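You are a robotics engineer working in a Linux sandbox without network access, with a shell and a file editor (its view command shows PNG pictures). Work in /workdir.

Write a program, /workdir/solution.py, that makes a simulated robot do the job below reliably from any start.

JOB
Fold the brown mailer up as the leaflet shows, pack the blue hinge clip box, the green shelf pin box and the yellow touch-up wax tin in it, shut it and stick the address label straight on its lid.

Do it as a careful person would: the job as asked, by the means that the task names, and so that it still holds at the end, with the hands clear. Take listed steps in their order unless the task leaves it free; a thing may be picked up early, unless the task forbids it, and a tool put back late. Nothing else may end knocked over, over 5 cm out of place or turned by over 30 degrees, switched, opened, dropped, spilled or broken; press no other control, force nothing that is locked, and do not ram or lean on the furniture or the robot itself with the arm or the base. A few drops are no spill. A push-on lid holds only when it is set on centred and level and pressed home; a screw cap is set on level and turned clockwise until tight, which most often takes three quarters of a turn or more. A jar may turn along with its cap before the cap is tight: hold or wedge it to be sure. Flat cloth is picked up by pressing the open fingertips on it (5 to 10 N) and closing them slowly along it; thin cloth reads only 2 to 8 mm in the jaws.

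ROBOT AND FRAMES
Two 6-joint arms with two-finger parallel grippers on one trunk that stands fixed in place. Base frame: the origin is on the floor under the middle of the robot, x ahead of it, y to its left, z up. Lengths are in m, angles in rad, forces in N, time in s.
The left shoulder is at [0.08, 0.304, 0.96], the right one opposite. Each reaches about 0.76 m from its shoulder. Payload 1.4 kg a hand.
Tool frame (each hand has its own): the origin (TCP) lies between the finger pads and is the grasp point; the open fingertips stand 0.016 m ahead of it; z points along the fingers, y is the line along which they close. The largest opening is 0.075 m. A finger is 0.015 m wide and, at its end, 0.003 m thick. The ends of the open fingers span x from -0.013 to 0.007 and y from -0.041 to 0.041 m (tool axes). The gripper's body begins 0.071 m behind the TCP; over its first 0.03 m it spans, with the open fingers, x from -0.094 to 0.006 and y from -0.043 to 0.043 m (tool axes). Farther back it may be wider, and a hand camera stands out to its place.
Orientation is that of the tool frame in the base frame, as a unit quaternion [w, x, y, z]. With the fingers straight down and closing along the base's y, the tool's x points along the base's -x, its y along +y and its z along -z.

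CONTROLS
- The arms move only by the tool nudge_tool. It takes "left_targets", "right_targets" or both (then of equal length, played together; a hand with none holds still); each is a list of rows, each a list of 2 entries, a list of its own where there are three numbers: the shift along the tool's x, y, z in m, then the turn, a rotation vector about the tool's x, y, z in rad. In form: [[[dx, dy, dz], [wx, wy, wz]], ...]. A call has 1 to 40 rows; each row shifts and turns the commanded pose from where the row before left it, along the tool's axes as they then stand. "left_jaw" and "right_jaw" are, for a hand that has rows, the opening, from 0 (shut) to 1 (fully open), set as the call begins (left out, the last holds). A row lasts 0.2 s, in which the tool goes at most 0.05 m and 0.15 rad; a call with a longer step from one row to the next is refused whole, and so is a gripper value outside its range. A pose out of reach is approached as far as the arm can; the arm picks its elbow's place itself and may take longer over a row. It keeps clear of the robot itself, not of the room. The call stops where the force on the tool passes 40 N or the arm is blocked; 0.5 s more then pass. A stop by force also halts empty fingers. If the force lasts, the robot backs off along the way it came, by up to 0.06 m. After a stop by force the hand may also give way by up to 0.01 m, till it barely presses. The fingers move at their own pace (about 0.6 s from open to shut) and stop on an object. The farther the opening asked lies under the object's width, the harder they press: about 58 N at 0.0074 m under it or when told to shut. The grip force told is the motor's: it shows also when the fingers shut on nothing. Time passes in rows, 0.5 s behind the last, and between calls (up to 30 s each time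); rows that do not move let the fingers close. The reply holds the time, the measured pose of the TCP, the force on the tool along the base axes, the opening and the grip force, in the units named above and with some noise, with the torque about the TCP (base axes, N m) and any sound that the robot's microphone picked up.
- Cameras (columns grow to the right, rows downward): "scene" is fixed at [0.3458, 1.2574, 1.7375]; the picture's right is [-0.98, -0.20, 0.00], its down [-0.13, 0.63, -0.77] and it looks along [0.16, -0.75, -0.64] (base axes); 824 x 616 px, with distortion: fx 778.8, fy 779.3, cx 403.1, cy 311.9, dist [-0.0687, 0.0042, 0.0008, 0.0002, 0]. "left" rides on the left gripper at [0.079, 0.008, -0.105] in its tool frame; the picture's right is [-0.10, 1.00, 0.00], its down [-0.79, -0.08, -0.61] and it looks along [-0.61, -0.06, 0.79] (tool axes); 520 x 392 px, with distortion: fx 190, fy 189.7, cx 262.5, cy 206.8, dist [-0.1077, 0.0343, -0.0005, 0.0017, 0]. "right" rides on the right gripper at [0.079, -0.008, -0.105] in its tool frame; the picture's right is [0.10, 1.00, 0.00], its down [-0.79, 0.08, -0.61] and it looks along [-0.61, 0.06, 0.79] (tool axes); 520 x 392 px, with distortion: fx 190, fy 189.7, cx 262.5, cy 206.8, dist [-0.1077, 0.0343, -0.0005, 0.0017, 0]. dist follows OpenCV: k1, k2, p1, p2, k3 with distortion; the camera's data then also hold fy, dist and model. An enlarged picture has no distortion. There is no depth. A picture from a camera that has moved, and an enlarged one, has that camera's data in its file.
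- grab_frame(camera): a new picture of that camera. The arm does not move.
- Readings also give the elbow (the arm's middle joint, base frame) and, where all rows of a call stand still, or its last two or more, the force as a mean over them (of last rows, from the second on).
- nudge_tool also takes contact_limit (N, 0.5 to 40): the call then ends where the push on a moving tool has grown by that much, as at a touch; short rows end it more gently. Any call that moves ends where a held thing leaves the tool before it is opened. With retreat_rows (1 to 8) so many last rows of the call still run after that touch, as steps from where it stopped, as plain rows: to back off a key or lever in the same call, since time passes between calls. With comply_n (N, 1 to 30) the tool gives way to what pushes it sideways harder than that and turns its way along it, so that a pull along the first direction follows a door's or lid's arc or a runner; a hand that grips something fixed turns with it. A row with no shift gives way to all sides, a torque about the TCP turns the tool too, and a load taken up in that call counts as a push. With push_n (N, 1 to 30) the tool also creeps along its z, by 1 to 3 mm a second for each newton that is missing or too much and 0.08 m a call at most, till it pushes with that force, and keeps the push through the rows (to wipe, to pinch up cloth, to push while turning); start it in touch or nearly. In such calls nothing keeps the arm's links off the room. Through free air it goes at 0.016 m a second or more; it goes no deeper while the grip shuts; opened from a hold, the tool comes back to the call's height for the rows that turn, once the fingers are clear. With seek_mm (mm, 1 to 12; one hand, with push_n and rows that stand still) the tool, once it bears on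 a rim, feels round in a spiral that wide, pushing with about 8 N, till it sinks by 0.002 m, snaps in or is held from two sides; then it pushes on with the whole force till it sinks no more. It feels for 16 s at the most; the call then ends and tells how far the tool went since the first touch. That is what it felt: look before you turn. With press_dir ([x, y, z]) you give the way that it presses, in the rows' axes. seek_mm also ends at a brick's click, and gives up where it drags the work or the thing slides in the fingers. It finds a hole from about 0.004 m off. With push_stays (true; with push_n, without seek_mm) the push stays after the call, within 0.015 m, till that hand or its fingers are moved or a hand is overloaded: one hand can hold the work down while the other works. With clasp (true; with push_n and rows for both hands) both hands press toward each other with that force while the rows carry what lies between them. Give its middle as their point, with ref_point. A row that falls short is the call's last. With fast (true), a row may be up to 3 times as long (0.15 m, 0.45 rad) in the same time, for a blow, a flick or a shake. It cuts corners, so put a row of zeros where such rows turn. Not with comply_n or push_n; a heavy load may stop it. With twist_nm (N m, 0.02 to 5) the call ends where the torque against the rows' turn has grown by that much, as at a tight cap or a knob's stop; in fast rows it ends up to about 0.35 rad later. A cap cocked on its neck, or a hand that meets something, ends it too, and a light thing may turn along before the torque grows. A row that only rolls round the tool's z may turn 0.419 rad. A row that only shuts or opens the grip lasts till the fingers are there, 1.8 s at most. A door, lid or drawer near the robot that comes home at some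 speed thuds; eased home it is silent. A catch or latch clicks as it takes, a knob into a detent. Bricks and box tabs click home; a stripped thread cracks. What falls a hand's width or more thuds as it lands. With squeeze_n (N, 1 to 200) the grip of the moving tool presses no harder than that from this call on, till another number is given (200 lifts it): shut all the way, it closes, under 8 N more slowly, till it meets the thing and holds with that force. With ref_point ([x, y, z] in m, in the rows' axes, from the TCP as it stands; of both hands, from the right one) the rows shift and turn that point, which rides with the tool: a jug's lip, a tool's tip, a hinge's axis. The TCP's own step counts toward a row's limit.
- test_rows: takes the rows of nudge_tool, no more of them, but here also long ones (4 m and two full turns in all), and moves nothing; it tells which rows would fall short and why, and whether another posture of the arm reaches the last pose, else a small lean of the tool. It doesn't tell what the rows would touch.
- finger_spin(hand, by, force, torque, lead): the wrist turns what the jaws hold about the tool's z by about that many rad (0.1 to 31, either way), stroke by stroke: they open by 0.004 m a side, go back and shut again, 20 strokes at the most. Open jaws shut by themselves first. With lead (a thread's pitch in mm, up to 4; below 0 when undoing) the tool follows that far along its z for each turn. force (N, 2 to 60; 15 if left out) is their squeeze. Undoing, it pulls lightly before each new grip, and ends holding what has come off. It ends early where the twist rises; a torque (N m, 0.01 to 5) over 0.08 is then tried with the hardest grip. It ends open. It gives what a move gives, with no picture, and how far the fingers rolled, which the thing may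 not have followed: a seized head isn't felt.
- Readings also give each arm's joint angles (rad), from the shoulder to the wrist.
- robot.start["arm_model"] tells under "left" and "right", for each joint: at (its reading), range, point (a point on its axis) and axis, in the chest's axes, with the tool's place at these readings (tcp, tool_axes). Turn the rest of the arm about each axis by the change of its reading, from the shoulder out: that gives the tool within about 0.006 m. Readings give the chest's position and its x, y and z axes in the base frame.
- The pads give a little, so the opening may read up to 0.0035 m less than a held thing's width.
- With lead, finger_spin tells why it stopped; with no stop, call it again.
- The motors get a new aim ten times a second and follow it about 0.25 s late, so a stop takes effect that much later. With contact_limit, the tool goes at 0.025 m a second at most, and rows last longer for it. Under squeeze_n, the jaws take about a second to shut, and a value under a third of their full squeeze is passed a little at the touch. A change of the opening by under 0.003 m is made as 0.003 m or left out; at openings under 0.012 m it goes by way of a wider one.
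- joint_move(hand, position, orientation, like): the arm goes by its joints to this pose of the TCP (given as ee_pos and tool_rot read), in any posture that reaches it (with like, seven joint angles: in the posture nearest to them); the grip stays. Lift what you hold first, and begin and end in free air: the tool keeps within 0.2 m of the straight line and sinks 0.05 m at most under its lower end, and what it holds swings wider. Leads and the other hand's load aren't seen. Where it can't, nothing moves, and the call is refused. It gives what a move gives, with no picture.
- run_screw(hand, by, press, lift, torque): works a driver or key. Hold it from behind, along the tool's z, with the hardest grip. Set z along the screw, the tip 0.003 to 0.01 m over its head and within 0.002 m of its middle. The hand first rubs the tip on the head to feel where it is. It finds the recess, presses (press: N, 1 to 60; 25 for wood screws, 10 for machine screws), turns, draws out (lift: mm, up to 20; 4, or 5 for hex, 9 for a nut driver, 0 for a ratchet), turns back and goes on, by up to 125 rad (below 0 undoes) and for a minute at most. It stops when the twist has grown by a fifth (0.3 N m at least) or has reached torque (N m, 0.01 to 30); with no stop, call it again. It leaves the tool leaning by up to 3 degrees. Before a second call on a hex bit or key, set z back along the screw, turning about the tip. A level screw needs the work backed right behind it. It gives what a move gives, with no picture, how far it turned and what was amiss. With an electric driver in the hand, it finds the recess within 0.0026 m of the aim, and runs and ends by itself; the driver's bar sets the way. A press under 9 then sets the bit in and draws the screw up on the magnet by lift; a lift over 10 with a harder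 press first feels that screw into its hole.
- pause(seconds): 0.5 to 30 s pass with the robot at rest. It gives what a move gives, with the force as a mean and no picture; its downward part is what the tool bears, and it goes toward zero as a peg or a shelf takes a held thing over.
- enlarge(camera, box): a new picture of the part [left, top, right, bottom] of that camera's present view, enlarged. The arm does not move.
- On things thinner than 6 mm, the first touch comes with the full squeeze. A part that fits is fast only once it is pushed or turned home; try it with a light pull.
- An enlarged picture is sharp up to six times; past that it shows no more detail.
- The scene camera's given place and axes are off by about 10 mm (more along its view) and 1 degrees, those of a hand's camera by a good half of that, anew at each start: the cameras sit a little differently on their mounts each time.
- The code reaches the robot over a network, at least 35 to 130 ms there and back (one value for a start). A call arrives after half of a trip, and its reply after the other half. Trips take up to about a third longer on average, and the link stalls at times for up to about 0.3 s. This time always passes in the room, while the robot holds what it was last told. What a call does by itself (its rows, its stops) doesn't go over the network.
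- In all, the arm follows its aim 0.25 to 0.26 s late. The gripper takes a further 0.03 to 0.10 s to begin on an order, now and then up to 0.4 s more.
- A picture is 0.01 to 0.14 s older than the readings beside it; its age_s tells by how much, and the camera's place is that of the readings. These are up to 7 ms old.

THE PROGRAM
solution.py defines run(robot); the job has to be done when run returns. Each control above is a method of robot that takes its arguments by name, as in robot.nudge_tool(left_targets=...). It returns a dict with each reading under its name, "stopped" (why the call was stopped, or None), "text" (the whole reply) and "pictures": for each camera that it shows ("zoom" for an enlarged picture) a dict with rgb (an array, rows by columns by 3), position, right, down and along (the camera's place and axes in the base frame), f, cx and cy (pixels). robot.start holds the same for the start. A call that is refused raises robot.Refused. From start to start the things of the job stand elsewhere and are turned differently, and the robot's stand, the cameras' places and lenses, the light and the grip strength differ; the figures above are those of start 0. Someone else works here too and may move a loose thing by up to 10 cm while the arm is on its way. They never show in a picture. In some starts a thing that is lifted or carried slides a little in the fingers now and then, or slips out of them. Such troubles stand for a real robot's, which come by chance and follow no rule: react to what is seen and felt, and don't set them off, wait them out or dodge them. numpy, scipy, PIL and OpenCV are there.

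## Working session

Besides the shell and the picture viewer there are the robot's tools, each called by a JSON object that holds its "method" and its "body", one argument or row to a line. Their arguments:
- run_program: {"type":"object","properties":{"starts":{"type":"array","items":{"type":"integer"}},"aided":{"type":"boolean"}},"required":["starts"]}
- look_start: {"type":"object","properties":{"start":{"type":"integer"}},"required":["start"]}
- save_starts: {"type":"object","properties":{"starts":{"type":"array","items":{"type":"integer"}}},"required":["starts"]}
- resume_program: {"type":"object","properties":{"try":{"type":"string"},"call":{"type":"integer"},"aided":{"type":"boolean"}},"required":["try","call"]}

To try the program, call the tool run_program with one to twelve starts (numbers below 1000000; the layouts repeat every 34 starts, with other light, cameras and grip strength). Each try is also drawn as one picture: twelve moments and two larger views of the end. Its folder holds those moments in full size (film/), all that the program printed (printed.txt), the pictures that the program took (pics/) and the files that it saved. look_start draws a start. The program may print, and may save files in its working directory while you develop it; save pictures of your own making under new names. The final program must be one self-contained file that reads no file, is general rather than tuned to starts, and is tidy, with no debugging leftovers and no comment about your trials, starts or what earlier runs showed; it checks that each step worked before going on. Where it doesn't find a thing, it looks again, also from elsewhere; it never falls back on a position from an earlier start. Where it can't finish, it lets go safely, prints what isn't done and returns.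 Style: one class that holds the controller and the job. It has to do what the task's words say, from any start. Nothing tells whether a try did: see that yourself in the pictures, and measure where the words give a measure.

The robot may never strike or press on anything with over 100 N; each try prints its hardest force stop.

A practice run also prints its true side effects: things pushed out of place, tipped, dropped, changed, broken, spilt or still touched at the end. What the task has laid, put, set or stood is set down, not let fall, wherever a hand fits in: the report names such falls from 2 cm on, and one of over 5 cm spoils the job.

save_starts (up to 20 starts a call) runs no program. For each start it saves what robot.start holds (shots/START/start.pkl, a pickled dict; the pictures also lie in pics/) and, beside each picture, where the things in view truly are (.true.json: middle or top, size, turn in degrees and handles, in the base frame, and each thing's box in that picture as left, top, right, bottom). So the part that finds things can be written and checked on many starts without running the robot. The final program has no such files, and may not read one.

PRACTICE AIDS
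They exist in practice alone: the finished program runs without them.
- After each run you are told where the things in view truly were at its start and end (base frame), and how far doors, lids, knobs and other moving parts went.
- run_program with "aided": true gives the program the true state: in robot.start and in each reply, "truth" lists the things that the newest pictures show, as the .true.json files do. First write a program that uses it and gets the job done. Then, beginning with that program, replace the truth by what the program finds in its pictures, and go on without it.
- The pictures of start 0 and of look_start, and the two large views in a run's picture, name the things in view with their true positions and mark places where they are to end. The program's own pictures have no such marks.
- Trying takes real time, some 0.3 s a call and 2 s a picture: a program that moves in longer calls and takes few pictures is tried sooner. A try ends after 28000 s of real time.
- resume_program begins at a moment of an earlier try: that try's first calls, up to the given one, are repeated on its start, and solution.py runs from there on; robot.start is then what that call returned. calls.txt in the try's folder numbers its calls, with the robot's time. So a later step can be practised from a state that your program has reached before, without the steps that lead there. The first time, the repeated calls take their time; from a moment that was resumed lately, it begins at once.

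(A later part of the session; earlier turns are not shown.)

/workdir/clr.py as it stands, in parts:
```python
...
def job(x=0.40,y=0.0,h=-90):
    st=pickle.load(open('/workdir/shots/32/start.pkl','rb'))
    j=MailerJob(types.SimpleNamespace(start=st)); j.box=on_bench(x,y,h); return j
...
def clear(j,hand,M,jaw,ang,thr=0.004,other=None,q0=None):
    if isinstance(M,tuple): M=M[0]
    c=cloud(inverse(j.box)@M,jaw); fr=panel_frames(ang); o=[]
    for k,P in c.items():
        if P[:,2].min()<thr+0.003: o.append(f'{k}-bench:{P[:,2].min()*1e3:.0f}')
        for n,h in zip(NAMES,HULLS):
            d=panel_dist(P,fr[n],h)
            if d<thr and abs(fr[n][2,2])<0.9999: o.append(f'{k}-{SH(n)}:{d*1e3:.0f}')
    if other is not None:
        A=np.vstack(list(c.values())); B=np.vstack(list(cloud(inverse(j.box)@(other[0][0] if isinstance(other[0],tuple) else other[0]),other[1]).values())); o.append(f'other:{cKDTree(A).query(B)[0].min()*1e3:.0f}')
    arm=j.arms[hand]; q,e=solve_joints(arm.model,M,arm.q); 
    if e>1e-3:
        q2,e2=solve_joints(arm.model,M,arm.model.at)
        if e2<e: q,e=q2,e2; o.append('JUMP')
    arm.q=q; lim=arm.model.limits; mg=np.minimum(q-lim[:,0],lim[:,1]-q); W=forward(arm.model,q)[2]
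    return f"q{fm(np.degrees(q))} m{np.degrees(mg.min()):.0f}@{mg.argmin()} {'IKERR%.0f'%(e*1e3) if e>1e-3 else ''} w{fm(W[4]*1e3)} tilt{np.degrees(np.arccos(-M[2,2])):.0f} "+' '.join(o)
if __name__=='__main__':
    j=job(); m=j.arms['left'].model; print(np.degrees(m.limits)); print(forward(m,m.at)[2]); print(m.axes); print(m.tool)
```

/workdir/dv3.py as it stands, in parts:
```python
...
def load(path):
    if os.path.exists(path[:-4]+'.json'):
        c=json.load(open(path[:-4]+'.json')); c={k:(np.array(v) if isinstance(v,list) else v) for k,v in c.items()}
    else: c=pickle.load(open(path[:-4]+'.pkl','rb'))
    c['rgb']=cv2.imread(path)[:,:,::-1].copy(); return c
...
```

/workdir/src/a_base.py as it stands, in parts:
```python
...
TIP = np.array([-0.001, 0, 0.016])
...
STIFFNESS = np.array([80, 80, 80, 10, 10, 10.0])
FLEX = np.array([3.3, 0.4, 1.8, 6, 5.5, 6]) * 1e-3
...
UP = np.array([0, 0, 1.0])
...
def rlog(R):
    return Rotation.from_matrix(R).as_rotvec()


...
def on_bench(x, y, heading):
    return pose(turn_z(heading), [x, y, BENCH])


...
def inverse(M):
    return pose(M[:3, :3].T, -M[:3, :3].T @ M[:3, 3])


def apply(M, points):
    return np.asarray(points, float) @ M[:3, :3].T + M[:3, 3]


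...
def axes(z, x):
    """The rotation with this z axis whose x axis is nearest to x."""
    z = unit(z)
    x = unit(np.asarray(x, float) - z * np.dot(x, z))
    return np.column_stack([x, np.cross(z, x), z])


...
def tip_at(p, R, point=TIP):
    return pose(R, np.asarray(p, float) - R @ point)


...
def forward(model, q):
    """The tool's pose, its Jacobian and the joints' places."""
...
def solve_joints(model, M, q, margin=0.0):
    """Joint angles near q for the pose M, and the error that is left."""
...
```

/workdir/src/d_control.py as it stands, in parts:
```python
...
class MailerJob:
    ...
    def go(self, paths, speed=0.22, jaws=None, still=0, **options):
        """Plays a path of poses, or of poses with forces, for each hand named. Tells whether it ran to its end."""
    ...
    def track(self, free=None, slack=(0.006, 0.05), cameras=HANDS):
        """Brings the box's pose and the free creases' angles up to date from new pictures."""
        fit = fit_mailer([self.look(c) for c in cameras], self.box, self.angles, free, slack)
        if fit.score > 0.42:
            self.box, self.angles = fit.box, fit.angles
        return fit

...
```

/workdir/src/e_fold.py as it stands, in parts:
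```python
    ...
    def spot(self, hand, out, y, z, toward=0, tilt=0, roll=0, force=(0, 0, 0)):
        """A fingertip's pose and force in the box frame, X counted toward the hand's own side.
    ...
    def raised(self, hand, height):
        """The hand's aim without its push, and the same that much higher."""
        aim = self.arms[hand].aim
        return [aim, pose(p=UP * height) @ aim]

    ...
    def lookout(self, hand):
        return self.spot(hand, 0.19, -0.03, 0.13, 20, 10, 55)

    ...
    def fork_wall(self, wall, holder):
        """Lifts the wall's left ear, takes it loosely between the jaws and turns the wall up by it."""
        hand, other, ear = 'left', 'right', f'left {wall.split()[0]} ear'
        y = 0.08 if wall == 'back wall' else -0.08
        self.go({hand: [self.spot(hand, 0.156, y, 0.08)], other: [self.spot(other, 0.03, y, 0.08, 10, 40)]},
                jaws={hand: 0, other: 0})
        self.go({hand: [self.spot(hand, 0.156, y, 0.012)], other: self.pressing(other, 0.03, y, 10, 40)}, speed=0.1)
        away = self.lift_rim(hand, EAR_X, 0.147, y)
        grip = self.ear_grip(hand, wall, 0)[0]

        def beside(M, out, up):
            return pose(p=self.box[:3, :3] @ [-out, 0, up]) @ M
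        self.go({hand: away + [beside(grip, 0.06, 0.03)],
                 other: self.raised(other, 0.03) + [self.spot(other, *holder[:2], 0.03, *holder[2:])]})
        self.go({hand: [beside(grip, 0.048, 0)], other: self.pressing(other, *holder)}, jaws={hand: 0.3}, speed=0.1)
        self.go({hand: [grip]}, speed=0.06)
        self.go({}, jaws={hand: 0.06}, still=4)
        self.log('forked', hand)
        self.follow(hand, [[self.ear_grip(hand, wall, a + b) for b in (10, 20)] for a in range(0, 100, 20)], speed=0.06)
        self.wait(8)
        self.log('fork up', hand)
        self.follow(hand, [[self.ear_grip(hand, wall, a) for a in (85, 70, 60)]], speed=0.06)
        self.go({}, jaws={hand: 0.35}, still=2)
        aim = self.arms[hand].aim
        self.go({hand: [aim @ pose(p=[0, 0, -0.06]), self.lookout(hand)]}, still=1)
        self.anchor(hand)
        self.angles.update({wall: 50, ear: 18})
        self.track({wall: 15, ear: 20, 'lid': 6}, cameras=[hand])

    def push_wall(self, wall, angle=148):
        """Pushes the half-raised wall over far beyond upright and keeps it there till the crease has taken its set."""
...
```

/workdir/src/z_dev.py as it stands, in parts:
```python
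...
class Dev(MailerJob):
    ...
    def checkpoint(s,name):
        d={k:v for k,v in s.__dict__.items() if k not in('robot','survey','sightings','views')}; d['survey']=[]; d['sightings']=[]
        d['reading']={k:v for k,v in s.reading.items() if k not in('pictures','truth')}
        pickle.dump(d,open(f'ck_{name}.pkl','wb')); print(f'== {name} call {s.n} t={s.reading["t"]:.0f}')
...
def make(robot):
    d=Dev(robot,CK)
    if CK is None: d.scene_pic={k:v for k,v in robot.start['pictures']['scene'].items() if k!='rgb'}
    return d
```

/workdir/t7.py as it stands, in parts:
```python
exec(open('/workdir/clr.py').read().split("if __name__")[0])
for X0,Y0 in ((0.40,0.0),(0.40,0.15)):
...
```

View /workdir/runs/031_start32/film.png

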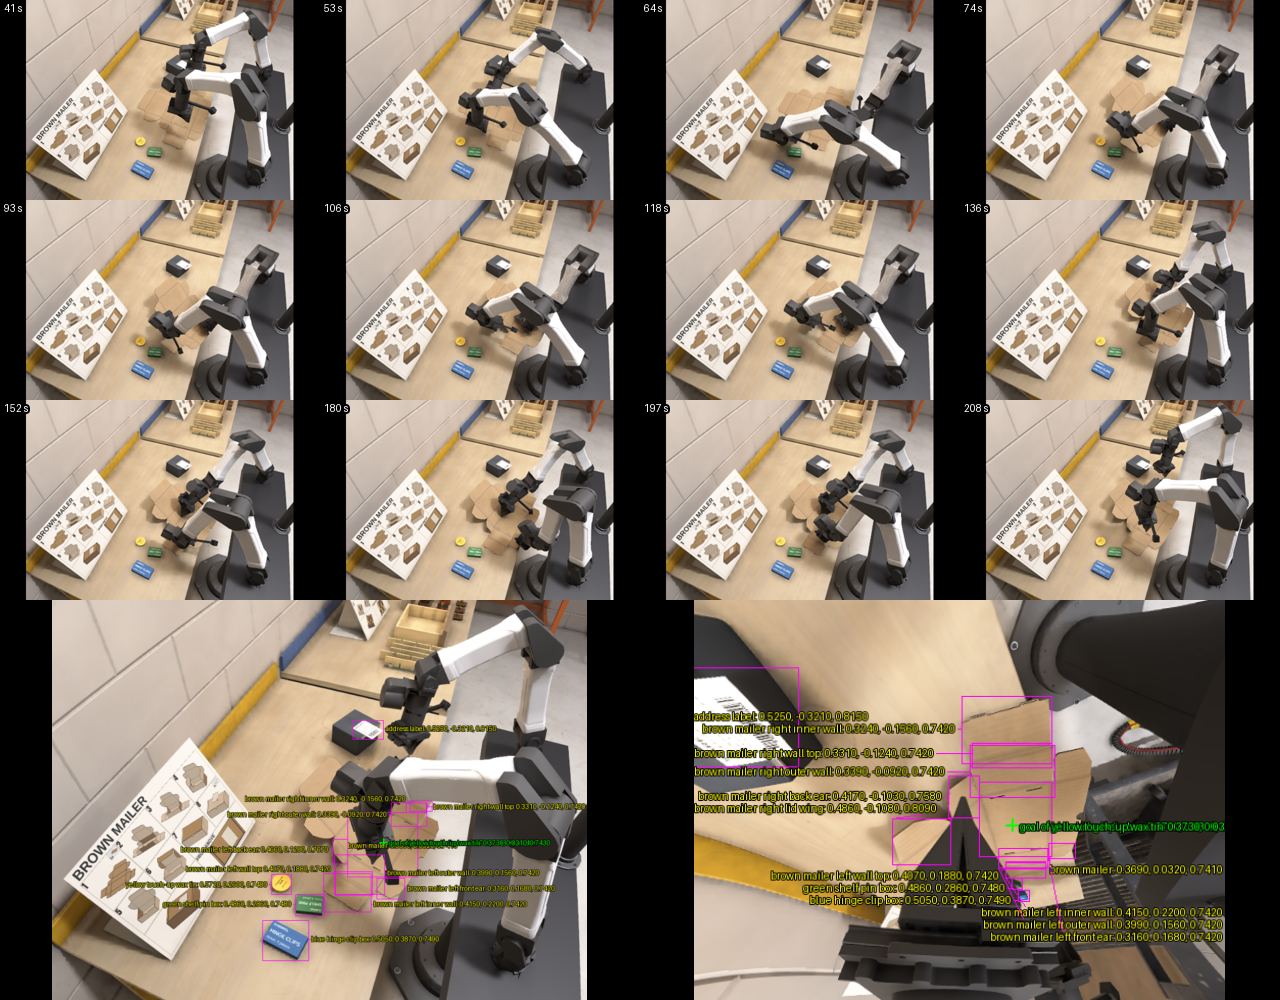

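```bash
cd /workdir && cat > e3.py <<'EOF'
def run(robot):
    d=make(robot); rng=np.random.default_rng(int(abs(robot.start['right_ee_pos'][0])*1e4)); out=[]
    d.go({'left':[tip_at([0.3,0.5,1.0],axes(-UP,[-1,0,0]))],'right':[tip_at([0.42,-0.1,0.92],axes(-UP,[-1,0,0]))]})
    d.box=on_bench(0.4,0,-90); arm=d.arms['right']
    while len(out)<350:
        M=d.spot('right',rng.uniform(-0.15,0.35),rng.uniform(-0.16,0.0),rng.uniform(0.0,0.12),rng.uniform(-20,130),rng.uniform(0,65),rng.uniform(-100,100))[0]
        q,e=solve_joints(arm.model,M,arm.q,0.03)
        if e>1e-3: continue
        D=inverse(arm.sent)@M
        try: r=robot.test_rows(right_targets=[[D[:3,3].tolist(),rlog(D[:3,:3]).tolist()]])
        except robot.Refused as x: print(x); continue
        out.append((M,q,r['text']))
    pickle.dump((arm.model,out),open('body.pkl','wb'))
    for o in out[:5]: print(o[2][:300])
EOF
./mk e3.py
```

```text
(no output)
```

{"method": "run_program", "body": {
  "starts": [32,30,11],
  "aided": true
}}

```text
start 32: the program ran to its end; ended at 35 s after 351 calls; force stops 0; side effects: none; picture: runs/032_start32/film.png
truly, at the start (base frame, m): brown mailer middle [0.418, -0.009, 0.741], turned -96.0 degrees; blue hinge clip box middle [0.505, 0.387, 0.749], turned 174.0 degrees; brown mailer inside top [0.422, -0.01, 0.743], turned -96.0 degrees; green shelf pin box middle [0.487, 0.286, 0.748], turned 15.0 degrees; yellow touch-up wax tin middle [0.572, 0.26, 0.748], turned -102.0 degrees; address label middle [0.525, -0.321, 0.815], turned -111.0 degrees; brown mailer left front ear middle [0.347, 0.118, 0.741], turned to -0.0 degrees (shut 90.0, open 0.0); brown mailer left inner wall middle [0.438, 0.183, 0.741], turned to 0.0 degrees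 (shut 90.0, open 0.0); brown mailer left wall top middle [0.434, 0.151, 0.741], turned to 0.0 degrees (shut 90.0, open 0.0); brown mailer right inner wall middle [0.399, -0.202, 0.741], turned to 0.0 degrees (shut 90.0, open 0.0); brown mailer left outer wall middle [0.431, 0.118, 0.741], turned to -0.0 degrees (shut 90.0, open 0.0); label feeder middle [0.565, -0.336, 0.777], turned -111.0 degrees; brown mailer right wall top middle [0.403, -0.17, 0.741], turned to 0.0 degrees (shut 90.0, open 0.0); brown mailer right front ear middle [0.323, -0.12, 0.741], turned to -0.0 degrees (shut 90.0, open 0.0); brown mailer front wall middle [0.334, -0.001, 0.741], turned to 0.0 degrees (shut 90.0, open 0.0); brown mailer left back ear middle [0.513, 0.101, 0.741], turned to 0.0 degrees (shut 90.0, open 0.0)
truly, at the end (base frame, m): brown mailer middle [0.418, -0.009, 0.741], turned -96.0 degrees; blue hinge clip box middle [0.505, 0.387, 0.749], turned 174.0 degrees; brown mailer inside top [0.422, -0.01, 0.743], turned -96.0 degrees; green shelf pin box middle [0.487, 0.286, 0.748], turned 15.0 degrees; yellow touch-up wax tin middle [0.572, 0.26, 0.748], turned -102.0 degrees; address label middle [0.525, -0.321, 0.815], turned -111.0 degrees; brown mailer right outer wall middle [0.406, -0.137, 0.741], turned to -0.0 degrees (shut 90.0, open 0.0); brown mailer right wall top middle [0.403, -0.17, 0.741], turned to 0.0 degrees (shut 90.0, open 0.0); brown mailer right back ear middle [0.49, -0.137, 0.741], turned to 0.0 degrees (shut 90.0, open 0.0); brown mailer right front ear middle [0.323, -0.12, 0.741], turned to -0.0 degrees (shut 90.0, open 0.0); brown mailer right inner wall middle [0.399, -0.202, 0.741], turned to 0.0 degrees (shut 90.0, open 0.0); brown mailer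 back wall middle [0.503, -0.018, 0.741], turned to -0.0 degrees (shut 90.0, open 0.0); brown mailer front wall middle [0.334, -0.001, 0.741], turned to 0.0 degrees (shut 90.0, open 0.0); brown mailer right lid wing middle [0.576, -0.134, 0.741], turned to 0.0 degrees (shut 90.0, open 0.0); brown mailer lid middle [0.586, -0.026, 0.741], turned to -0.0 degrees (shut 90.0, open 0.0); brown mailer left outer wall middle [0.431, 0.118, 0.741], turned to -0.0 degrees (shut 90.0, open 0.0)
truly, parts that move: brown mailer left front ear turns from 90 (shut) to 0 (open) degrees: -0 at the start, -0 to -0 on the way, -0 at the end; brown mailer left inner wall turns from 90 (shut) to 0 (open) degrees: 0 at the start, 0 to 0 on the way, 0 at the end; brown mailer left wall top turns from 90 (shut) to 0 (open) degrees: 0 at the start, 0 to 0 on the way, 0 at the end; brown mailer right inner wall turns from 90 (shut) to 0 (open) degrees: 0 at the start, 0 to 0 on the way, 0 at the end; brown mailer left outer wall turns from 90 (shut) to 0 (open) degrees: -0 at the start, -0 to -0 on the way, -0 at the end; brown mailer right wall top turns from 90 (shut) to 0 (open) degrees: 0 at the start, 0 to 0 on the way, 0 at the end; brown mailer right front ear turns from 90 (shut) to 0 (open) degrees: -0 at the start, -0 to -0 on the way, -0 at the end; brown mailer front wall turns from 90 (shut) to 0 (open) degrees: 0 at the start, 0 to 0 on the way, 0 at the end
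every row is in reach
every row is in reach
every row is in reach
every row is in reach
every row is in reach

start 30: the program ran to its end; ended at 40 s after 351 calls; force stops 0; side effects: none; picture: runs/032_start30/film.png
truly, at the start (base frame, m): brown mailer middle [0.384, 0.005, 0.741], turned -91.0 degrees; blue hinge clip box middle [0.622, 0.304, 0.749], turned -120.0 degrees; brown mailer inside top [0.388, 0.005, 0.743], turned -91.0 degrees; green shelf pin box middle [0.424, 0.417, 0.748], turned -22.0 degrees; yellow touch-up wax tin middle [0.523, 0.319, 0.748], turned -141.0 degrees; address label middle [0.372, -0.323, 0.815], turned -106.0 degrees; label feeder middle [0.414, -0.335, 0.777], turned -106.0 degrees; brown mailer right inner wall middle [0.38, -0.188, 0.741], turned to 0.0 degrees (shut 90.0, open 0.0); brown mailer right wall top middle [0.381, -0.156, 0.741], turned to 0.0 degrees (shut 90.0, open 0.0); brown mailer right front ear middle [0.298, -0.113, 0.741], turned to -0.0 degrees (shut 90.0, open 0.0); brown mailer right outer wall middle [0.381, -0.123, 0.741], turned to -0.0 degrees (shut 90.0, open 0.0); brown mailer right back ear middle [0.465, -0.116, 0.741], turned to 0.0 degrees (shut 90.0, open 0.0); brown mailer left inner wall middle [0.387, 0.198, 0.741], turned to 0.0 degrees (shut 90.0, open 0.0); brown mailer left wall top middle [0.386, 0.166, 0.741], turned to 0.0 degrees (shut 90.0, open 0.0); brown mailer right lid wing middle [0.551, -0.107, 0.741], turned to 0.0 degrees (shut 90.0, open 0.0)
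truly, at the end (base frame, m): brown mailer middle [0.384, 0.005, 0.741], turned -91.0 degrees; blue hinge clip box middle [0.622, 0.304, 0.749], turned -120.0 degrees; brown mailer inside top [0.388, 0.005, 0.743], turned -91.0 degrees; green shelf pin box middle [0.424, 0.417, 0.748], turned -22.0 degrees; yellow touch-up wax tin middle [0.523, 0.319, 0.748], turned -141.0 degrees; address label middle [0.372, -0.323, 0.815], turned -106.0 degrees; brown mailer right outer wall middle [0.381, -0.123, 0.741], turned to -0.0 degrees (shut 90.0, open 0.0); brown mailer right back ear middle [0.465, -0.116, 0.741], turned to 0.0 degrees (shut 90.0, open 0.0); brown mailer right wall top middle [0.381, -0.156, 0.741], turned to 0.0 degrees (shut 90.0, open 0.0); brown mailer right inner wall middle [0.38, -0.188, 0.741], turned to 0.0 degrees (shut 90.0, open 0.0); brown mailer back wall middle [0.469, 0.003, 0.741], turned to -0.0 degrees (shut 90.0, open 0.0); brown mailer right front ear middle [0.298, -0.113, 0.741], turned to -0.0 degrees (shut 90.0, open 0.0); brown mailer right lid wing middle [0.551, -0.107, 0.741], turned to 0.0 degrees (shut 90.0, open 0.0); brown mailer front wall middle [0.299, 0.006, 0.741], turned to -0.0 degrees (shut 90.0, open 0.0); brown mailer lid middle [0.552, 0.002, 0.741], turned to -0.0 degrees (shut 90.0, open 0.0); label feeder middle [0.414, -0.335, 0.777], turned -106.0 degrees
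truly, parts that move: brown mailer right inner wall turns from 90 (shut) to 0 (open) degrees: 0 at the start, 0 to 0 on the way, 0 at the end; brown mailer right wall top turns from 90 (shut) to 0 (open) degrees: 0 at the start, 0 to 0 on the way, 0 at the end; brown mailer right front ear turns from 90 (shut) to 0 (open) degrees: -0 at the start, -0 to -0 on the way, -0 at the end; brown mailer right outer wall turns from 90 (shut) to 0 (open) degrees: -0 at the start, -0 to -0 on the way, -0 at the end; brown mailer right back ear turns from 90 (shut) to 0 (open) degrees: 0 at the start, 0 to 0 on the way, 0 at the end; brown mailer left inner wall turns from 90 (shut) to 0 (open) degrees: 0 at the start, 0 to 0 on the way, 0 at the end; brown mailer left wall top turns from 90 (shut) to 0 (open) degrees: 0 at the start, 0 to 0 on the way, 0 at the end; brown mailer right lid wing turns from 90 (shut) to 0 (open) degrees: 0 at the start, 0 to 0 on the way, 0 at the end
every row is in reach
every row is in reach
every row is in reach
every row is in reach
every row is in reach

start 11: the program ran to its end; ended at 33 s after 351 calls; force stops 0; side effects: none; picture: runs/032_start11/film.png
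truly, at the start (base frame, m): brown mailer middle [0.442, 0.117, 0.741], turned -107.0 degrees; blue hinge clip box middle [0.616, 0.362, 0.749], turned 111.0 degrees; brown mailer inside top [0.445, 0.115, 0.743], turned -107.0 degrees; green shelf pin box middle [0.464, 0.453, 0.748], turned -31.0 degrees; yellow touch-up wax tin middle [0.606, 0.498, 0.748], turned 168.0 degrees; address label middle [0.475, -0.221, 0.815], turned -92.0 degrees; label feeder middle [0.518, -0.223, 0.777], turned -92.0 degrees; brown mailer right inner wall middle [0.386, -0.068, 0.741], turned to 0.0 degrees (shut 90.0, open 0.0); brown mailer left front ear middle [0.396, 0.255, 0.741], turned to -0.0 degrees (shut 90.0, open 0.0); brown mailer right wall top middle [0.395, -0.037, 0.741], turned to 0.0 degrees (shut 90.0, open 0.0); brown mailer right outer wall middle [0.405, -0.006, 0.741], turned to -0.0 degrees (shut 90.0, open 0.0); brown mailer left inner wall middle [0.497, 0.301, 0.741], turned to 0.0 degrees (shut 90.0, open 0.0)
truly, at the end (base frame, m): brown mailer middle [0.442, 0.117, 0.741], turned -107.0 degrees; blue hinge clip box middle [0.616, 0.362, 0.749], turned 111.0 degrees; brown mailer inside top [0.445, 0.115, 0.743], turned -107.0 degrees; green shelf pin box middle [0.464, 0.453, 0.748], turned -31.0 degrees; yellow touch-up wax tin middle [0.606, 0.498, 0.748], turned 168.0 degrees; address label middle [0.475, -0.221, 0.815], turned -92.0 degrees; brown mailer right inner wall middle [0.386, -0.068, 0.741], turned to 0.0 degrees (shut 90.0, open 0.0); brown mailer right wall top middle [0.395, -0.037, 0.741], turned to 0.0 degrees (shut 90.0, open 0.0); brown mailer right outer wall middle [0.405, -0.006, 0.741], turned to -0.0 degrees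 (shut 90.0, open 0.0); brown mailer right back ear middle [0.487, -0.022, 0.741], turned to 0.0 degrees (shut 90.0, open 0.0); label feeder middle [0.518, -0.223, 0.777], turned -92.0 degrees; brown mailer right front ear middle [0.327, 0.026, 0.741], turned to -0.0 degrees (shut 90.0, open 0.0); brown mailer right lid wing middle [0.572, -0.036, 0.741], turned to 0.0 degrees (shut 90.0, open 0.0); brown mailer back wall middle [0.523, 0.092, 0.741], turned to -0.0 degrees (shut 90.0, open 0.0); brown mailer front wall middle [0.36, 0.141, 0.741], turned to -0.0 degrees (shut 90.0, open 0.0); brown mailer lid middle [0.603, 0.068, 0.741], turned to -0.0 degrees (shut 90.0, open 0.0)
truly, parts that move: brown mailer right inner wall turns from 90 (shut) to 0 (open) degrees: 0 at the start, 0 to 0 on the way, 0 at the end; brown mailer left front ear turns from 90 (shut) to 0 (open) degrees: -0 at the start, -0 to -0 on the way, -0 at the end; brown mailer right wall top turns from 90 (shut) to 0 (open) degrees: 0 at the start, 0 to 0 on the way, 0 at the end; brown mailer right outer wall turns from 90 (shut) to 0 (open) degrees: -0 at the start, -0 to -0 on the way, -0 at the end; brown mailer left inner wall turns from 90 (shut) to 0 (open) degrees: 0 at the start, 0 to 0 on the way, 0 at the end; brown mailer right back ear turns from 90 (shut) to 0 (open) degrees: 0 at the start, 0 to 0 on the way, 0 at the end; brown mailer right front ear turns from 90 (shut) to 0 (open) degrees: -0 at the start, -0 to -0 on the way, -0 at the end; brown mailer right lid wing turns from 90 (shut) to 0 (open) degrees: 0 at the start, 0 to 0 on the way, 0 at the end
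every row is in reach
every row is in reach
right hand would fall short: row 1 (row 1: the arm would meet the robot's body; short by 0.004 m and 0.035 rad; no clear posture reaches the last pose from here; it does with the tool turned by [-0.122, 0.227, -0.035] rad about the base axes)
every row is in reach
every row is in reach
```

```bash
cd /workdir && cat > t8.py <<'EOF'
exec(open('/workdir/clr.py').read().split("if __name__")[0])
import collections,re
D=[]
for f in glob.glob('runs/032_*/body.pkl'):
    m,o=pickle.load(open(f,'rb')); D+=[(M,q,t,forward(m,q)[2]) for M,q,t in o]
print(collections.Counter(re.sub(r'[-\d.]+','',t)[:80] for _,_,t,_ in D))
bad=np.array(['body' in t for _,_,t,_ in D]); 
def pts(M,W):
    P=dict(w3=W[3],w4=W[4],w5=W[5],cam=apply(M,[0.087,0,-0.118]),mot=apply(M,[-0.044,0,-0.15]),palm=apply(M,[-0.09,0,-0.08]),tip=apply(M,TIP),fore=(W[2]+W[3])/2); return P
P=[pts(M,W) for M,_,_,W in D]
import matplotlib; matplotlib.use('Agg'); import matplotlib.pyplot as pl
fig,ax=pl.subplots(2,4,figsize=(15,7))
for i,k in enumerate(('w3','w4','cam','palm')):
    A=np.array([p[k] for p in P])
    for r,c in ((0,2),(1,1)):
        ax[r,i].plot(A[~bad,0],A[~bad,c],'g.',ms=3); ax[r,i].plot(A[bad,0],A[bad,c],'r.',ms=4); ax[r,i].set_title(k); ax[r,i].grid(); ax[r,i].set_xlim(0.05,0.35)
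pl.tight_layout(); pl.savefig('v/a.png',dpi=75)
EOF
python3 t8.py
```

```text
Counter({'every row is in reach': 950, "right hand would fall short: row  (row : the arm would meet the robot's body; sh": 100})Traceback (most recent call last):
  File "/workdir/t8.py", line 11, in <module>
    import matplotlib; matplotlib.use('Agg'); import matplotlib.pyplot as pl
    ^^^^^^^^^^^^^^^^^
ModuleNotFoundError: No module named 'matplotlib'
```

View /workdir/v/a.png

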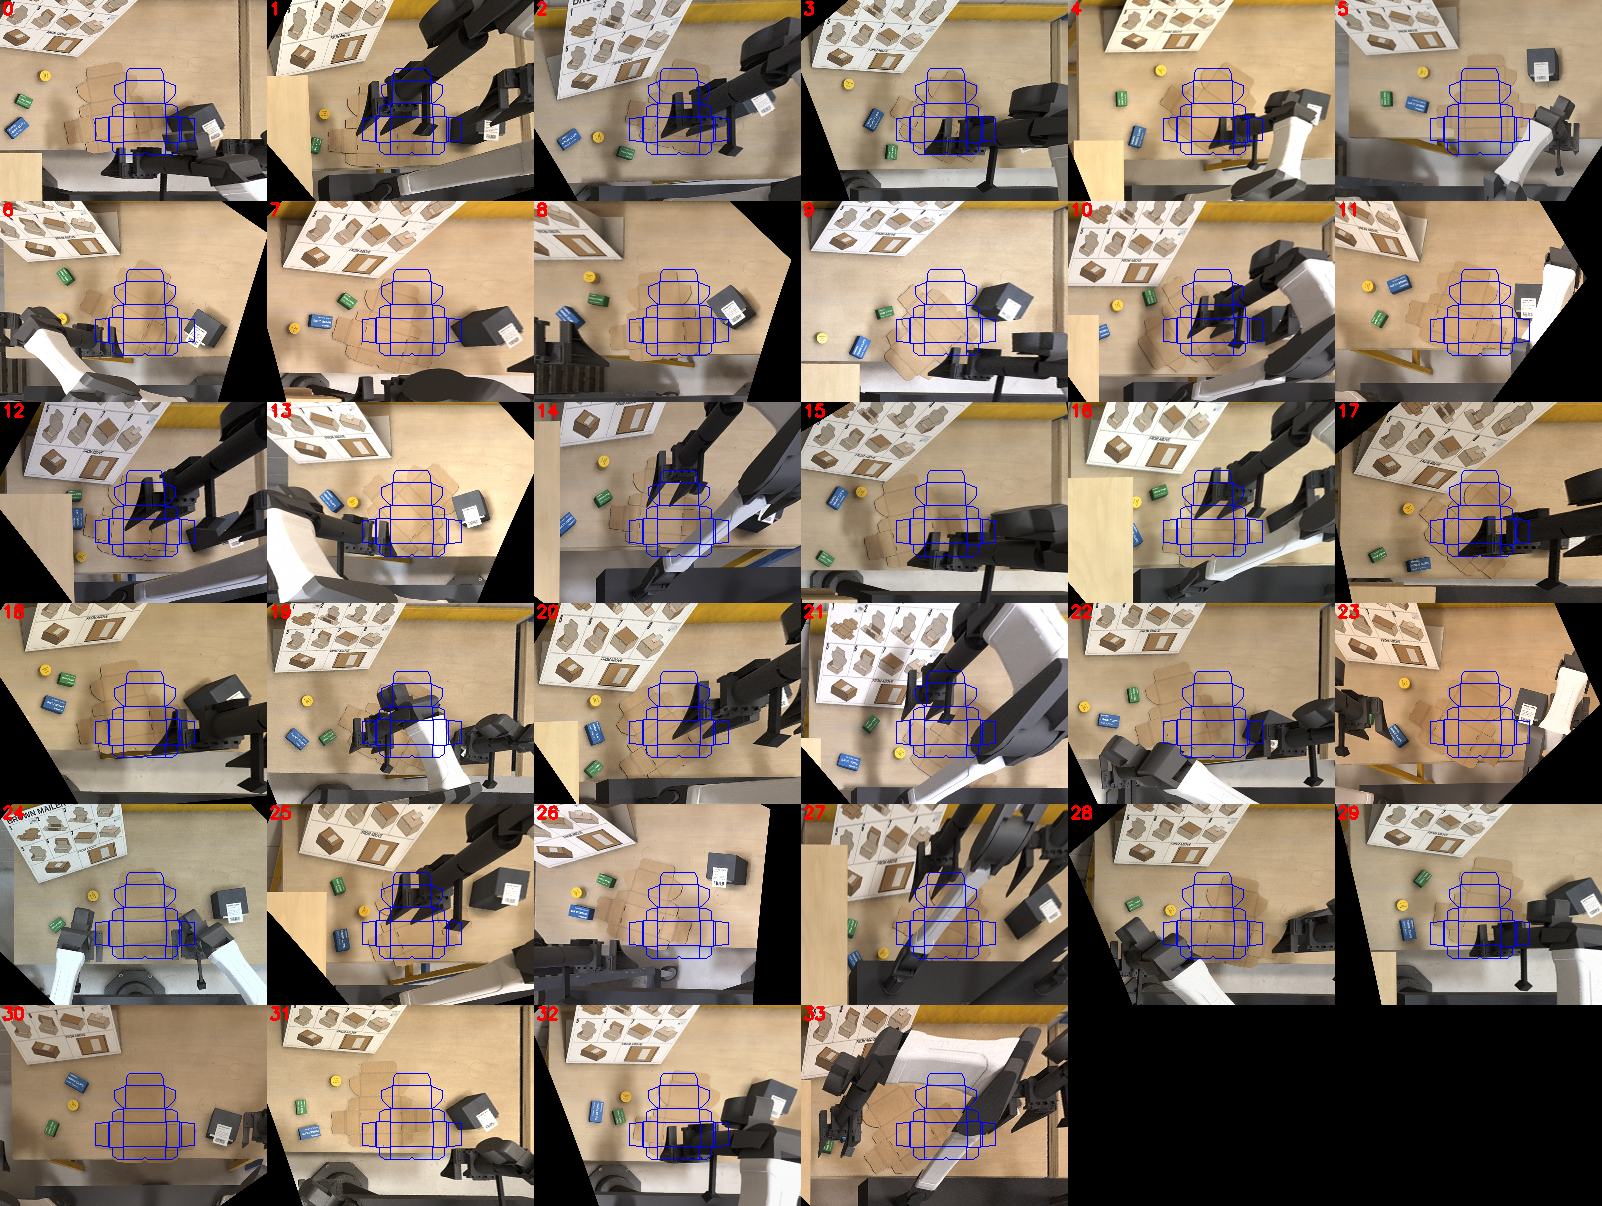

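```bash
cd /workdir && python3 - <<'EOF'
s=open('t8.py').read().split('import matplotlib')[0]
s+='''
from scipy.optimize import differential_evolution
K=list(P[0]); A=np.array([[p[k] for k in K] for p in P])
def margin(x):
    xb,zb=x[:2]; d=np.hypot(np.maximum(A[:,:,0]-xb,0),np.maximum(A[:,:,2]-zb,0))-x[2:]; return d
def cost(x): m=margin(x).min(1); return (np.maximum(0,np.where(bad,m,-m)+0.002)).sum()
r=differential_evolution(cost,[(0.05,0.22),(0.8,1.05)]+[(0.001,0.12)]*len(K),seed=1,maxiter=400,tol=1e-6)
print(r.fun,r.x[:2],dict(zip(K,r.x[2:].round(3)))); m=margin(r.x)
print('wrong',((m.min(1)<0)!=bad).sum(),collections.Counter(K[i] for i in m[bad].argmin(1)))
for i in np.nonzero((m.min(1)<0)!=bad)[0]: print(bad[i],round(m[i].min(),3),K[m[i].argmin()],A[i,0],A[i,1],A[i,3])
'''
open('t8.py','w').write(s)
EOF
python3 t8.py
```

```text
Counter({'every row is in reach': 950, "right hand would fall short: row  (row : the arm would meet the robot's body; sh": 100})
0.13066993767081334 [0.12  0.836] {'w3': np.float64(0.096), 'w4': np.float64(0.104), 'w5': np.float64(0.056), 'cam': np.float64(0.055), 'mot': np.float64(0.073), 'palm': np.float64(0.104), 'tip': np.float64(0.12), 'fore': np.float64(0.039)}
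wrong 19 Counter({'cam': 76, 'w4': 13, 'palm': 8, 'tip': 2, 'w3': 1})
True 0.005 cam [ 0.179 -0.096  0.979] [ 0.217 -0.031  0.943] [0.18  0.032 0.814]
True 0.012 cam [ 0.162 -0.295  1.075] [ 0.234 -0.291  1.031] [ 0.112 -0.302  0.903]
False -0.003 cam [ 0.142 -0.198  1.02 ] [ 0.191 -0.137  0.988] [ 0.154 -0.269  0.876]
True 0.002 cam [ 0.104 -0.306  1.063] [ 0.183 -0.316  1.035] [ 0.11  -0.246  0.893]
True 0.003 tip [ 0.202 -0.092  1.044] [ 0.229 -0.053  0.974] [ 0.227 -0.216  0.926]
False -0.003 cam [0.134 0.039 1.067] [0.144 0.084 0.996] [ 0.098 -0.039  0.888]
False -0.005 cam [ 0.233 -0.181  0.901] [ 0.3   -0.135  0.882] [ 0.17  -0.139  0.765]
True 0.001 cam [ 0.209 -0.124  0.938] [ 0.262 -0.062  0.918] [0.164 0.03  0.87 ]
False -0.004 palm [ 0.173 -0.137  0.998] [ 0.197 -0.102  0.926] [ 0.193 -0.273  0.925]
True 0.003 cam [ 0.253 -0.283  0.994] [ 0.307 -0.279  0.93 ] [ 0.168 -0.202  0.869]
True 0.01 cam [ 0.227 -0.404  0.948] [ 0.277 -0.436  0.889] [ 0.182 -0.293  0.855]
True 0.004 tip [ 0.153 -0.394  1.039] [ 0.194 -0.436  0.979] [ 0.137 -0.284  0.915]
False -0.001 w3 [ 0.171 -0.36   0.916] [ 0.244 -0.4    0.901] [ 0.221 -0.252  0.839]
True 0.0 w3 [ 0.169 -0.15   0.919] [ 0.218 -0.083  0.914] [0.181 0.033 0.842]
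False -0.007 cam [ 0.197 -0.12   1.022] [ 0.248 -0.054  1.012] [ 0.145 -0.04   0.877]
True 0.006 cam [0.233 0.076 1.032] [0.262 0.137 0.982] [0.177 0.045 0.86 ]
False -0.013 cam [ 0.262 -0.113  1.007] [ 0.295 -0.082  0.937] [ 0.141 -0.12   0.872]
False -0.006 cam [ 0.169 -0.073  1.056] [ 0.199 -0.01   1.009] [0.154 0.025 0.871]
False -0.001 cam [0.25  0.038 1.041] [0.272 0.078 0.97 ] [0.139 0.043 0.886]
```

```bash
cd /workdir && python3 - <<'EOF'
s=open('clr.py').read()
s=s.replace("    if isinstance(M,tuple): M=M[0]\n","    F=np.zeros(3)\n    if isinstance(M,tuple): M,F=M\n")
s=s.replace("""    return f"q{fm""","""    qc=q+forward(arm.model,q)[1].T@np.r_[F,np.cross(M[:3,:3]@TIP,F)]*(1/STIFFNESS+FLEX); Mc,_,Wc=forward(arm.model,qc); mg=np.minimum(mg,np.minimum(qc-lim[:,0],lim[:,1]-qc))
    bd={k:np.hypot(max(p[0]-0.12,0),max(p[2]-0.836,0))-r for k,p,r in(('w3',Wc[3],0.098),('w4',Wc[4],0.104),('cam',apply(Mc,[0.087,0,-0.118]),0.06),('palm',apply(Mc,[-0.09,0,-0.08]),0.1))}; kb=min(bd,key=bd.get)
    if bd[kb]<0.03: o.append(f'BODY-{kb}:{bd[kb]*1e3:.0f}')
    return f"q{fm""")
open('clr.py','w').write(s)
EOF
cat > t7.py <<'EOF'
exec(open('/workdir/clr.py').read().split("if __name__")[0])
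for X0,Y0 in ((0.40,0.0),(0.40,0.15),(0.42,0.0)):
    j=job(X0,Y0); print(X0,Y0); S=j.spot
    for y,tw,ti,ro in ((-0.04,80,55,80),(-0.025,80,55,80),(-0.025,70,55,70),(-0.03,80,50,80),(-0.08,10,40,0),(-0.08,0,25,0),(-0.075,0,20,60)):
        H=S('right',-0.01,y,0.005,tw,ti,ro,(0,0,-22))
        print(' H',y,tw,ti,ro,clear(j,'right',H,0,{'back wall':125}),'||',clear(j,'right',H,0,{'back wall':148,'lid':-20}).split('tilt')[1][2:] if y>-0.05 else '')
    H=S('right',-0.03,0.025,0.005,55,42,(0,-0.82,-0.57),(0,0,-22)); print(clear(j,'right',H,0,{}))
EOF
python3 t7.py | sed -E 's/  +/ /g; s/tip[PM]-bench:-?[0-9]+//g'
```

```text
0.4 0.0
 H -0.04 80 55 80 q[65 46 124 -29 132 -39] m46@4 w[223 54 882] tilt55   BODY-w3:-23 ||   BODY-w3:-23
 H -0.025 80 55 80 q[63 46 122 -29 131 -41] m47@4 w[239 53 882] tilt55   BODY-w3:-15 ||   BODY-w3:-15
 H -0.025 70 55 70 q[60 44 130 -41 122 -38] m41@2 w[245 22 894] tilt55   finP-bench:7 BODY-w3:-13 ||   finP-bench:7 palm-lid:1 palm-tf:1 BODY-w3:-13
 H -0.03 80 50 80 q[62 44 121 -21 127 -37] m51@2 w[246 56 893] tilt50   BODY-w3:-1 ||   BODY-w3:-1
 H -0.08 10 40 0 q[34 37 127 -14 63 44] m44@2 w[371 -89 908] tilt40   finP-lid:-1 finM-lid:3 palm-lid:-1 palm-rw:-1 motor-lid:-1 motor-tf:-1 motor-rw:-1 BODY-cam:-5 || 
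 H -0.08 0 25 0 q[38 39 111 14 70 40] m61@2 w[393 -44 921] tilt25   finP-lid:-1 finM-lid:-1 palm-lid:-1 motor-lid:-1 motor-tf:-1 motor-rw:3 BODY-cam:24 || 
 H -0.075 0 20 60 q[44 40 103 22 76 -12] m63@3 w[375 9 939] tilt20   finM-lid:-1 palm-lid:-1 palm-tf:-1 motor-lid:-1 motor-tf:-1 || 
q[41 41 115 -18 94 32] m54@2 w[382 -21 932] tilt42   BODY-cam:15
0.4 0.15
 H -0.04 80 55 80 q[72 65 77 5 137 -31] m41@4 w[221 208 879] tilt55   BODY-w3:-28 ||   BODY-w3:-28
 H -0.025 80 55 80 q[71 66 75 4 136 -32] m42@4 w[236 207 879] tilt55   BODY-w3:-15 ||   BODY-w3:-15
 H -0.025 70 55 70 q[69 60 88 -11 128 -31] m50@4 w[242 176 892] tilt55   finP-bench:7 BODY-w3:-15 ||   finP-bench:7 palm-lid:1 palm-tf:1 BODY-w3:-15
 H -0.03 80 50 80 q[70 65 72 12 132 -28] m45@1 w[243 210 890] tilt50   BODY-w3:-6 ||   BODY-w3:-6
 H -0.08 10 40 0 q[50 50 99 -6 71 59] m59@5 w[363 66 912] tilt40   finP-lid:-1 finM-lid:3 palm-lid:-1 palm-rw:-1 motor-lid:-1 motor-tf:-1 motor-rw:-1 BODY-cam:-9 || 
 H -0.08 0 25 0 q[52 57 75 27 75 54] m52@1 w[386 112 924] tilt25   finP-lid:-1 finM-lid:-1 palm-lid:-1 motor-lid:-1 motor-tf:-1 motor-rw:3 BODY-cam:22 || 
 H -0.075 0 20 60 q[56 64 57 42 79 -0] m42@3 w[369 164 940] tilt20   finM-lid:-1 palm-lid:-1 palm-tf:-1 motor-lid:-1 motor-tf:-1 || 
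q[54 59 77 4 102 42] m50@1 w[378 134 931] tilt42   BODY-cam:26
0.42 0.0
 H -0.04 80 55 80 q[62 47 122 -30 130 -42] m48@4 w[244 53 883] tilt55   BODY-w3:-12 ||   BODY-w3:-12
 H -0.025 80 55 80 q[60 48 120 -30 129 -44] m49@4 w[260 52 883] tilt55   BODY-w3:-3 ||   BODY-w3:-3
 H -0.025 70 55 70 q[57 45 127 -41 120 -41] m43@2 w[266 21 894] tilt55   finP-bench:7 BODY-w3:-1 ||   finP-bench:7 palm-lid:1 palm-tf:1 BODY-w3:-1
 H -0.03 80 50 80 q[60 45 118 -21 126 -40] m52@4 w[267 55 894] tilt50   BODY-w3:11 ||   BODY-w3:11
 H -0.08 10 40 0 q[32 39 122 -11 62 42] m49@2 w[391 -90 908] tilt40   finP-lid:-1 finM-lid:3 palm-lid:-1 palm-rw:-1 motor-lid:-1 motor-tf:-1 motor-rw:-1 BODY-cam:14 || 
 H -0.08 0 25 0 q[36 42 106 17 70 38] m66@2 w[414 -45 921] tilt25   finP-lid:-1 finM-lid:-1 palm-lid:-1 motor-lid:-1 motor-tf:-1 motor-rw:3 || 
 H -0.075 0 20 60 q[43 43 98 25 75 -14] m60@3 w[396 8 938] tilt20   finM-lid:-1 palm-lid:-1 palm-tf:-1 motor-lid:-1 motor-tf:-1 || 
q[39 43 111 -15 93 31] m59@2 w[403 -22 932] tilt42  
```

```bash
cd /workdir && sed -i 's/self.spot(other, 0.03, y, 0.08, 10, 40)/self.spot(other, 0.03, y, 0.08, 0, 22, 60)/; s/self.pressing(other, 0.03, y, 10, 40)/self.pressing(other, 0.03, y, 0, 22, 60)/' src/e_fold.py && cat > e2.py <<'EOF'
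def run(robot):
    d=make(robot)
    d.fork_wall('back wall',(-0.01,-0.033,80,46,80)); d.checkpoint('bfork')
    d.push_wall('back wall'); 
    d.go({'right':d.raised('right',0.03)+[d.lookout('right')]},still=1); d.track({'back wall':10,'lid':15}); d.checkpoint('back')
EOF
./mk e2.py 30 slid
```

```text
resume 030_start32 call 33
```

{"method": "resume_program", "body": {
  "try": "030_start32",
  "call": 33,
  "aided": true
}}

```text
start 32: the program ran to its end; ended at 131 s after 43 calls; force stops 0; side effects: none; picture: runs/033_start32/film.png
truly, at the start (base frame, m): brown mailer middle [0.418, -0.009, 0.741], turned -96.0 degrees; blue hinge clip box middle [0.505, 0.387, 0.749], turned 174.0 degrees; brown mailer inside top [0.422, -0.01, 0.743], turned -96.0 degrees; green shelf pin box middle [0.487, 0.286, 0.748], turned 15.0 degrees; yellow touch-up wax tin middle [0.572, 0.26, 0.748], turned -102.0 degrees; address label middle [0.525, -0.321, 0.815], turned -111.0 degrees; brown mailer left front ear middle [0.347, 0.118, 0.741], turned to -0.0 degrees (shut 90.0, open 0.0); brown mailer left inner wall middle [0.438, 0.183, 0.741], turned to 0.0 degrees (shut 90.0, open 0.0); brown mailer left wall top middle [0.434, 0.151, 0.741], turned to 0.0 degrees (shut 90.0, open 0.0); brown mailer right inner wall middle [0.399, -0.202, 0.741], turned to 0.0 degrees (shut 90.0, open 0.0); brown mailer left outer wall middle [0.431, 0.118, 0.741], turned to -0.0 degrees (shut 90.0, open 0.0); label feeder middle [0.565, -0.336, 0.777], turned -111.0 degrees; brown mailer right wall top middle [0.403, -0.17, 0.741], turned to 0.0 degrees (shut 90.0, open 0.0); brown mailer right front ear middle [0.323, -0.12, 0.741], turned to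 -0.0 degrees (shut 90.0, open 0.0); brown mailer front wall middle [0.334, -0.001, 0.741], turned to 0.0 degrees (shut 90.0, open 0.0); brown mailer left back ear middle [0.513, 0.101, 0.741], turned to 0.0 degrees (shut 90.0, open 0.0)
truly, at the end (base frame, m): brown mailer middle [0.327, -0.072, 0.742], turned -79.0 degrees; blue hinge clip box middle [0.505, 0.387, 0.749], turned 174.0 degrees; brown mailer inside top [0.331, -0.071, 0.743], turned -79.0 degrees; green shelf pin box middle [0.478, 0.28, 0.748], turned 15.0 degrees; yellow touch-up wax tin middle [0.572, 0.26, 0.748], turned -102.0 degrees; address label middle [0.525, -0.321, 0.815], turned -111.0 degrees; brown mailer left lid wing middle [0.446, 0.062, 0.815], turned to 1.5 degrees (shut 90.0, open 0.0); brown mailer left inner wall middle [0.29, 0.118, 0.742], turned to -0.0 degrees (shut 90.0, open 0.0); brown mailer left back ear middle [0.375, 0.058, 0.766], turned to 19.6 degrees (shut 90.0, open 0.0); brown mailer left wall top middle [0.296, 0.086, 0.742], turned to 0.4 degrees (shut 90.0, open 0.0); brown mailer right lid wing middle [0.488, -0.151, 0.814], turned to 0.0 degrees (shut 90.0, open 0.0); brown mailer left outer wall middle [0.302, 0.054, 0.742], turned to -0.0 degrees (shut 90.0, open 0.0); brown mailer right back ear middle [0.426, -0.174, 0.759], turned to -0.8 degrees (shut 90.0, open 0.0); brown mailer right outer wall middle [0.351, -0.197, 0.742], turned to 0.4 degrees (shut 90.0, open 0.0); brown mailer lid middle [0.466, -0.044, 0.814], turned to 0.8 degrees (shut 90.0, open 0.0); brown mailer right wall top middle [0.358, -0.23, 0.742], turned to 0.3 degrees (shut 90.0, open 0.0)
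truly, parts that move: brown mailer left front ear turns from 90 (shut) to 0 (open) degrees: -0 at the start, -0 to 0.4 on the way, 0.4 at the end; brown mailer left inner wall turns from 90 (shut) to 0 (open) degrees: 0 at the start, 0 to 0 on the way, -0 at the end; brown mailer left wall top turns from 90 (shut) to 0 (open) degrees: 0 at the start, 0 to 0.5 on the way, 0.4 at the end; brown mailer right inner wall turns from 90 (shut) to 0 (open) degrees: 0 at the start, 0 to 0 on the way, -0 at the end; brown mailer left outer wall turns from 90 (shut) to 0 (open) degrees: -0 at the start, -0.3 to 0.5 on the way, -0 at the end; brown mailer right wall top turns from 90 (shut) to 0 (open) degrees: 0 at the start, 0 to 0.4 on the way, 0.3 at the end; brown mailer right front ear turns from 90 (shut) to 0 (open) degrees: -0 at the start, -0 to 2.1 on the way, 1.4 at the end; brown mailer front wall turns from 90 (shut) to 0 (open) degrees: 0 at the start, 0 to 4.5 on the way, 1 at the end
 37 rim l tip[-146 79 -1] err[3 -1 0] F[4 0 -2]  dbox[-3 1 1]
 38 lifted l tip[-97 79 45] err[27 -1 4] F[-0 0 2] lbe=16 dbox[-3 1 1]
 42 forked l tip[-113 81 16] err[-0 -0 -2] F[0 -0 -0] lbe=36 dbox[-3 2 1]
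   !! 45 stopped in row 4 (left hand): the held thing left the tool; the commanded pose is now the measured one
   !! 47 stopped in row 4 (left hand): the held thing left the tool; the commanded pose is now the measured one
   !! 48 stopped in row 1 (left hand): the held thing left the tool; the commanded pose is now the measured one
   !! 49 stopped in row 2 (left hand): the held thing left the tool; the commanded pose is now the measured one
   !! 50 stopped in row 2 (left hand): the held thing left the tool; the commanded pose is now the measured one
 51 fork up l tip[-110 37 35] err[1 -3 0] F[0 1 -1] bw=80 fw=3 lbe=26 llw=-2 rfe=2 dbox[-1 -10 -1] tilt6
   !! 52 stopped in row 2 (left hand): the held thing left the tool; the commanded pose is now the measured one
   !! 53 stopped in row 1 (left hand): the held thing left the tool; the commanded pose is now the measured one
 57 track 0.27 n196 bw:34 lbe:21 lid:-5 | bw=38 lbe=20 dbox[6 -36 7]
== bfork call 57 t=96
   IK 58 left [0.014 0.088] [-0.05 1.50 0.28 1.54 0.46 -0.39]
 59 behind l tip[-83 100 23] err[-1 1 -1] F[0 -0 -0] bw=38 lbe=20 dbox[10 -36 6]
 60 push 90 l tip[-78 47 42] err[1 -16 -4] F[0 0 -0] bw=38 lbe=20 dbox[39 -70 12] tilt3
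 61 push 120 l tip[-78 10 30] err[-5 -29 -14] F[0 -1 -0] bw=46 lbe=20 llw=4 dbox[53 -79 15]
 62 push 148 l tip[-84 8 17] err[-14 -13 -14] F[2 -2 -3] bw=39 lbe=20 llw=2 dbox[63 -78 17]
 65 settled l tip[-67 21 33] err[3 0 2] F[-2 1 3] bw=39 lbe=20 dbox[73 -73 12]
 70 dwelt l tip[-70 23 34] err[0 2 2] F[-1 -0 1] bw=39 lbe=20 dbox[73 -73 12]
 73 track 0.23 n174 bw:78 lbe:-3 lid:-6 | bw=39 lbe=20 dbox[73 -73 12]
 76 track 0.20 n505 bw:76 lid:4 | lbe=20 dbox[73 -73 12]
== back call 76 t=130
```

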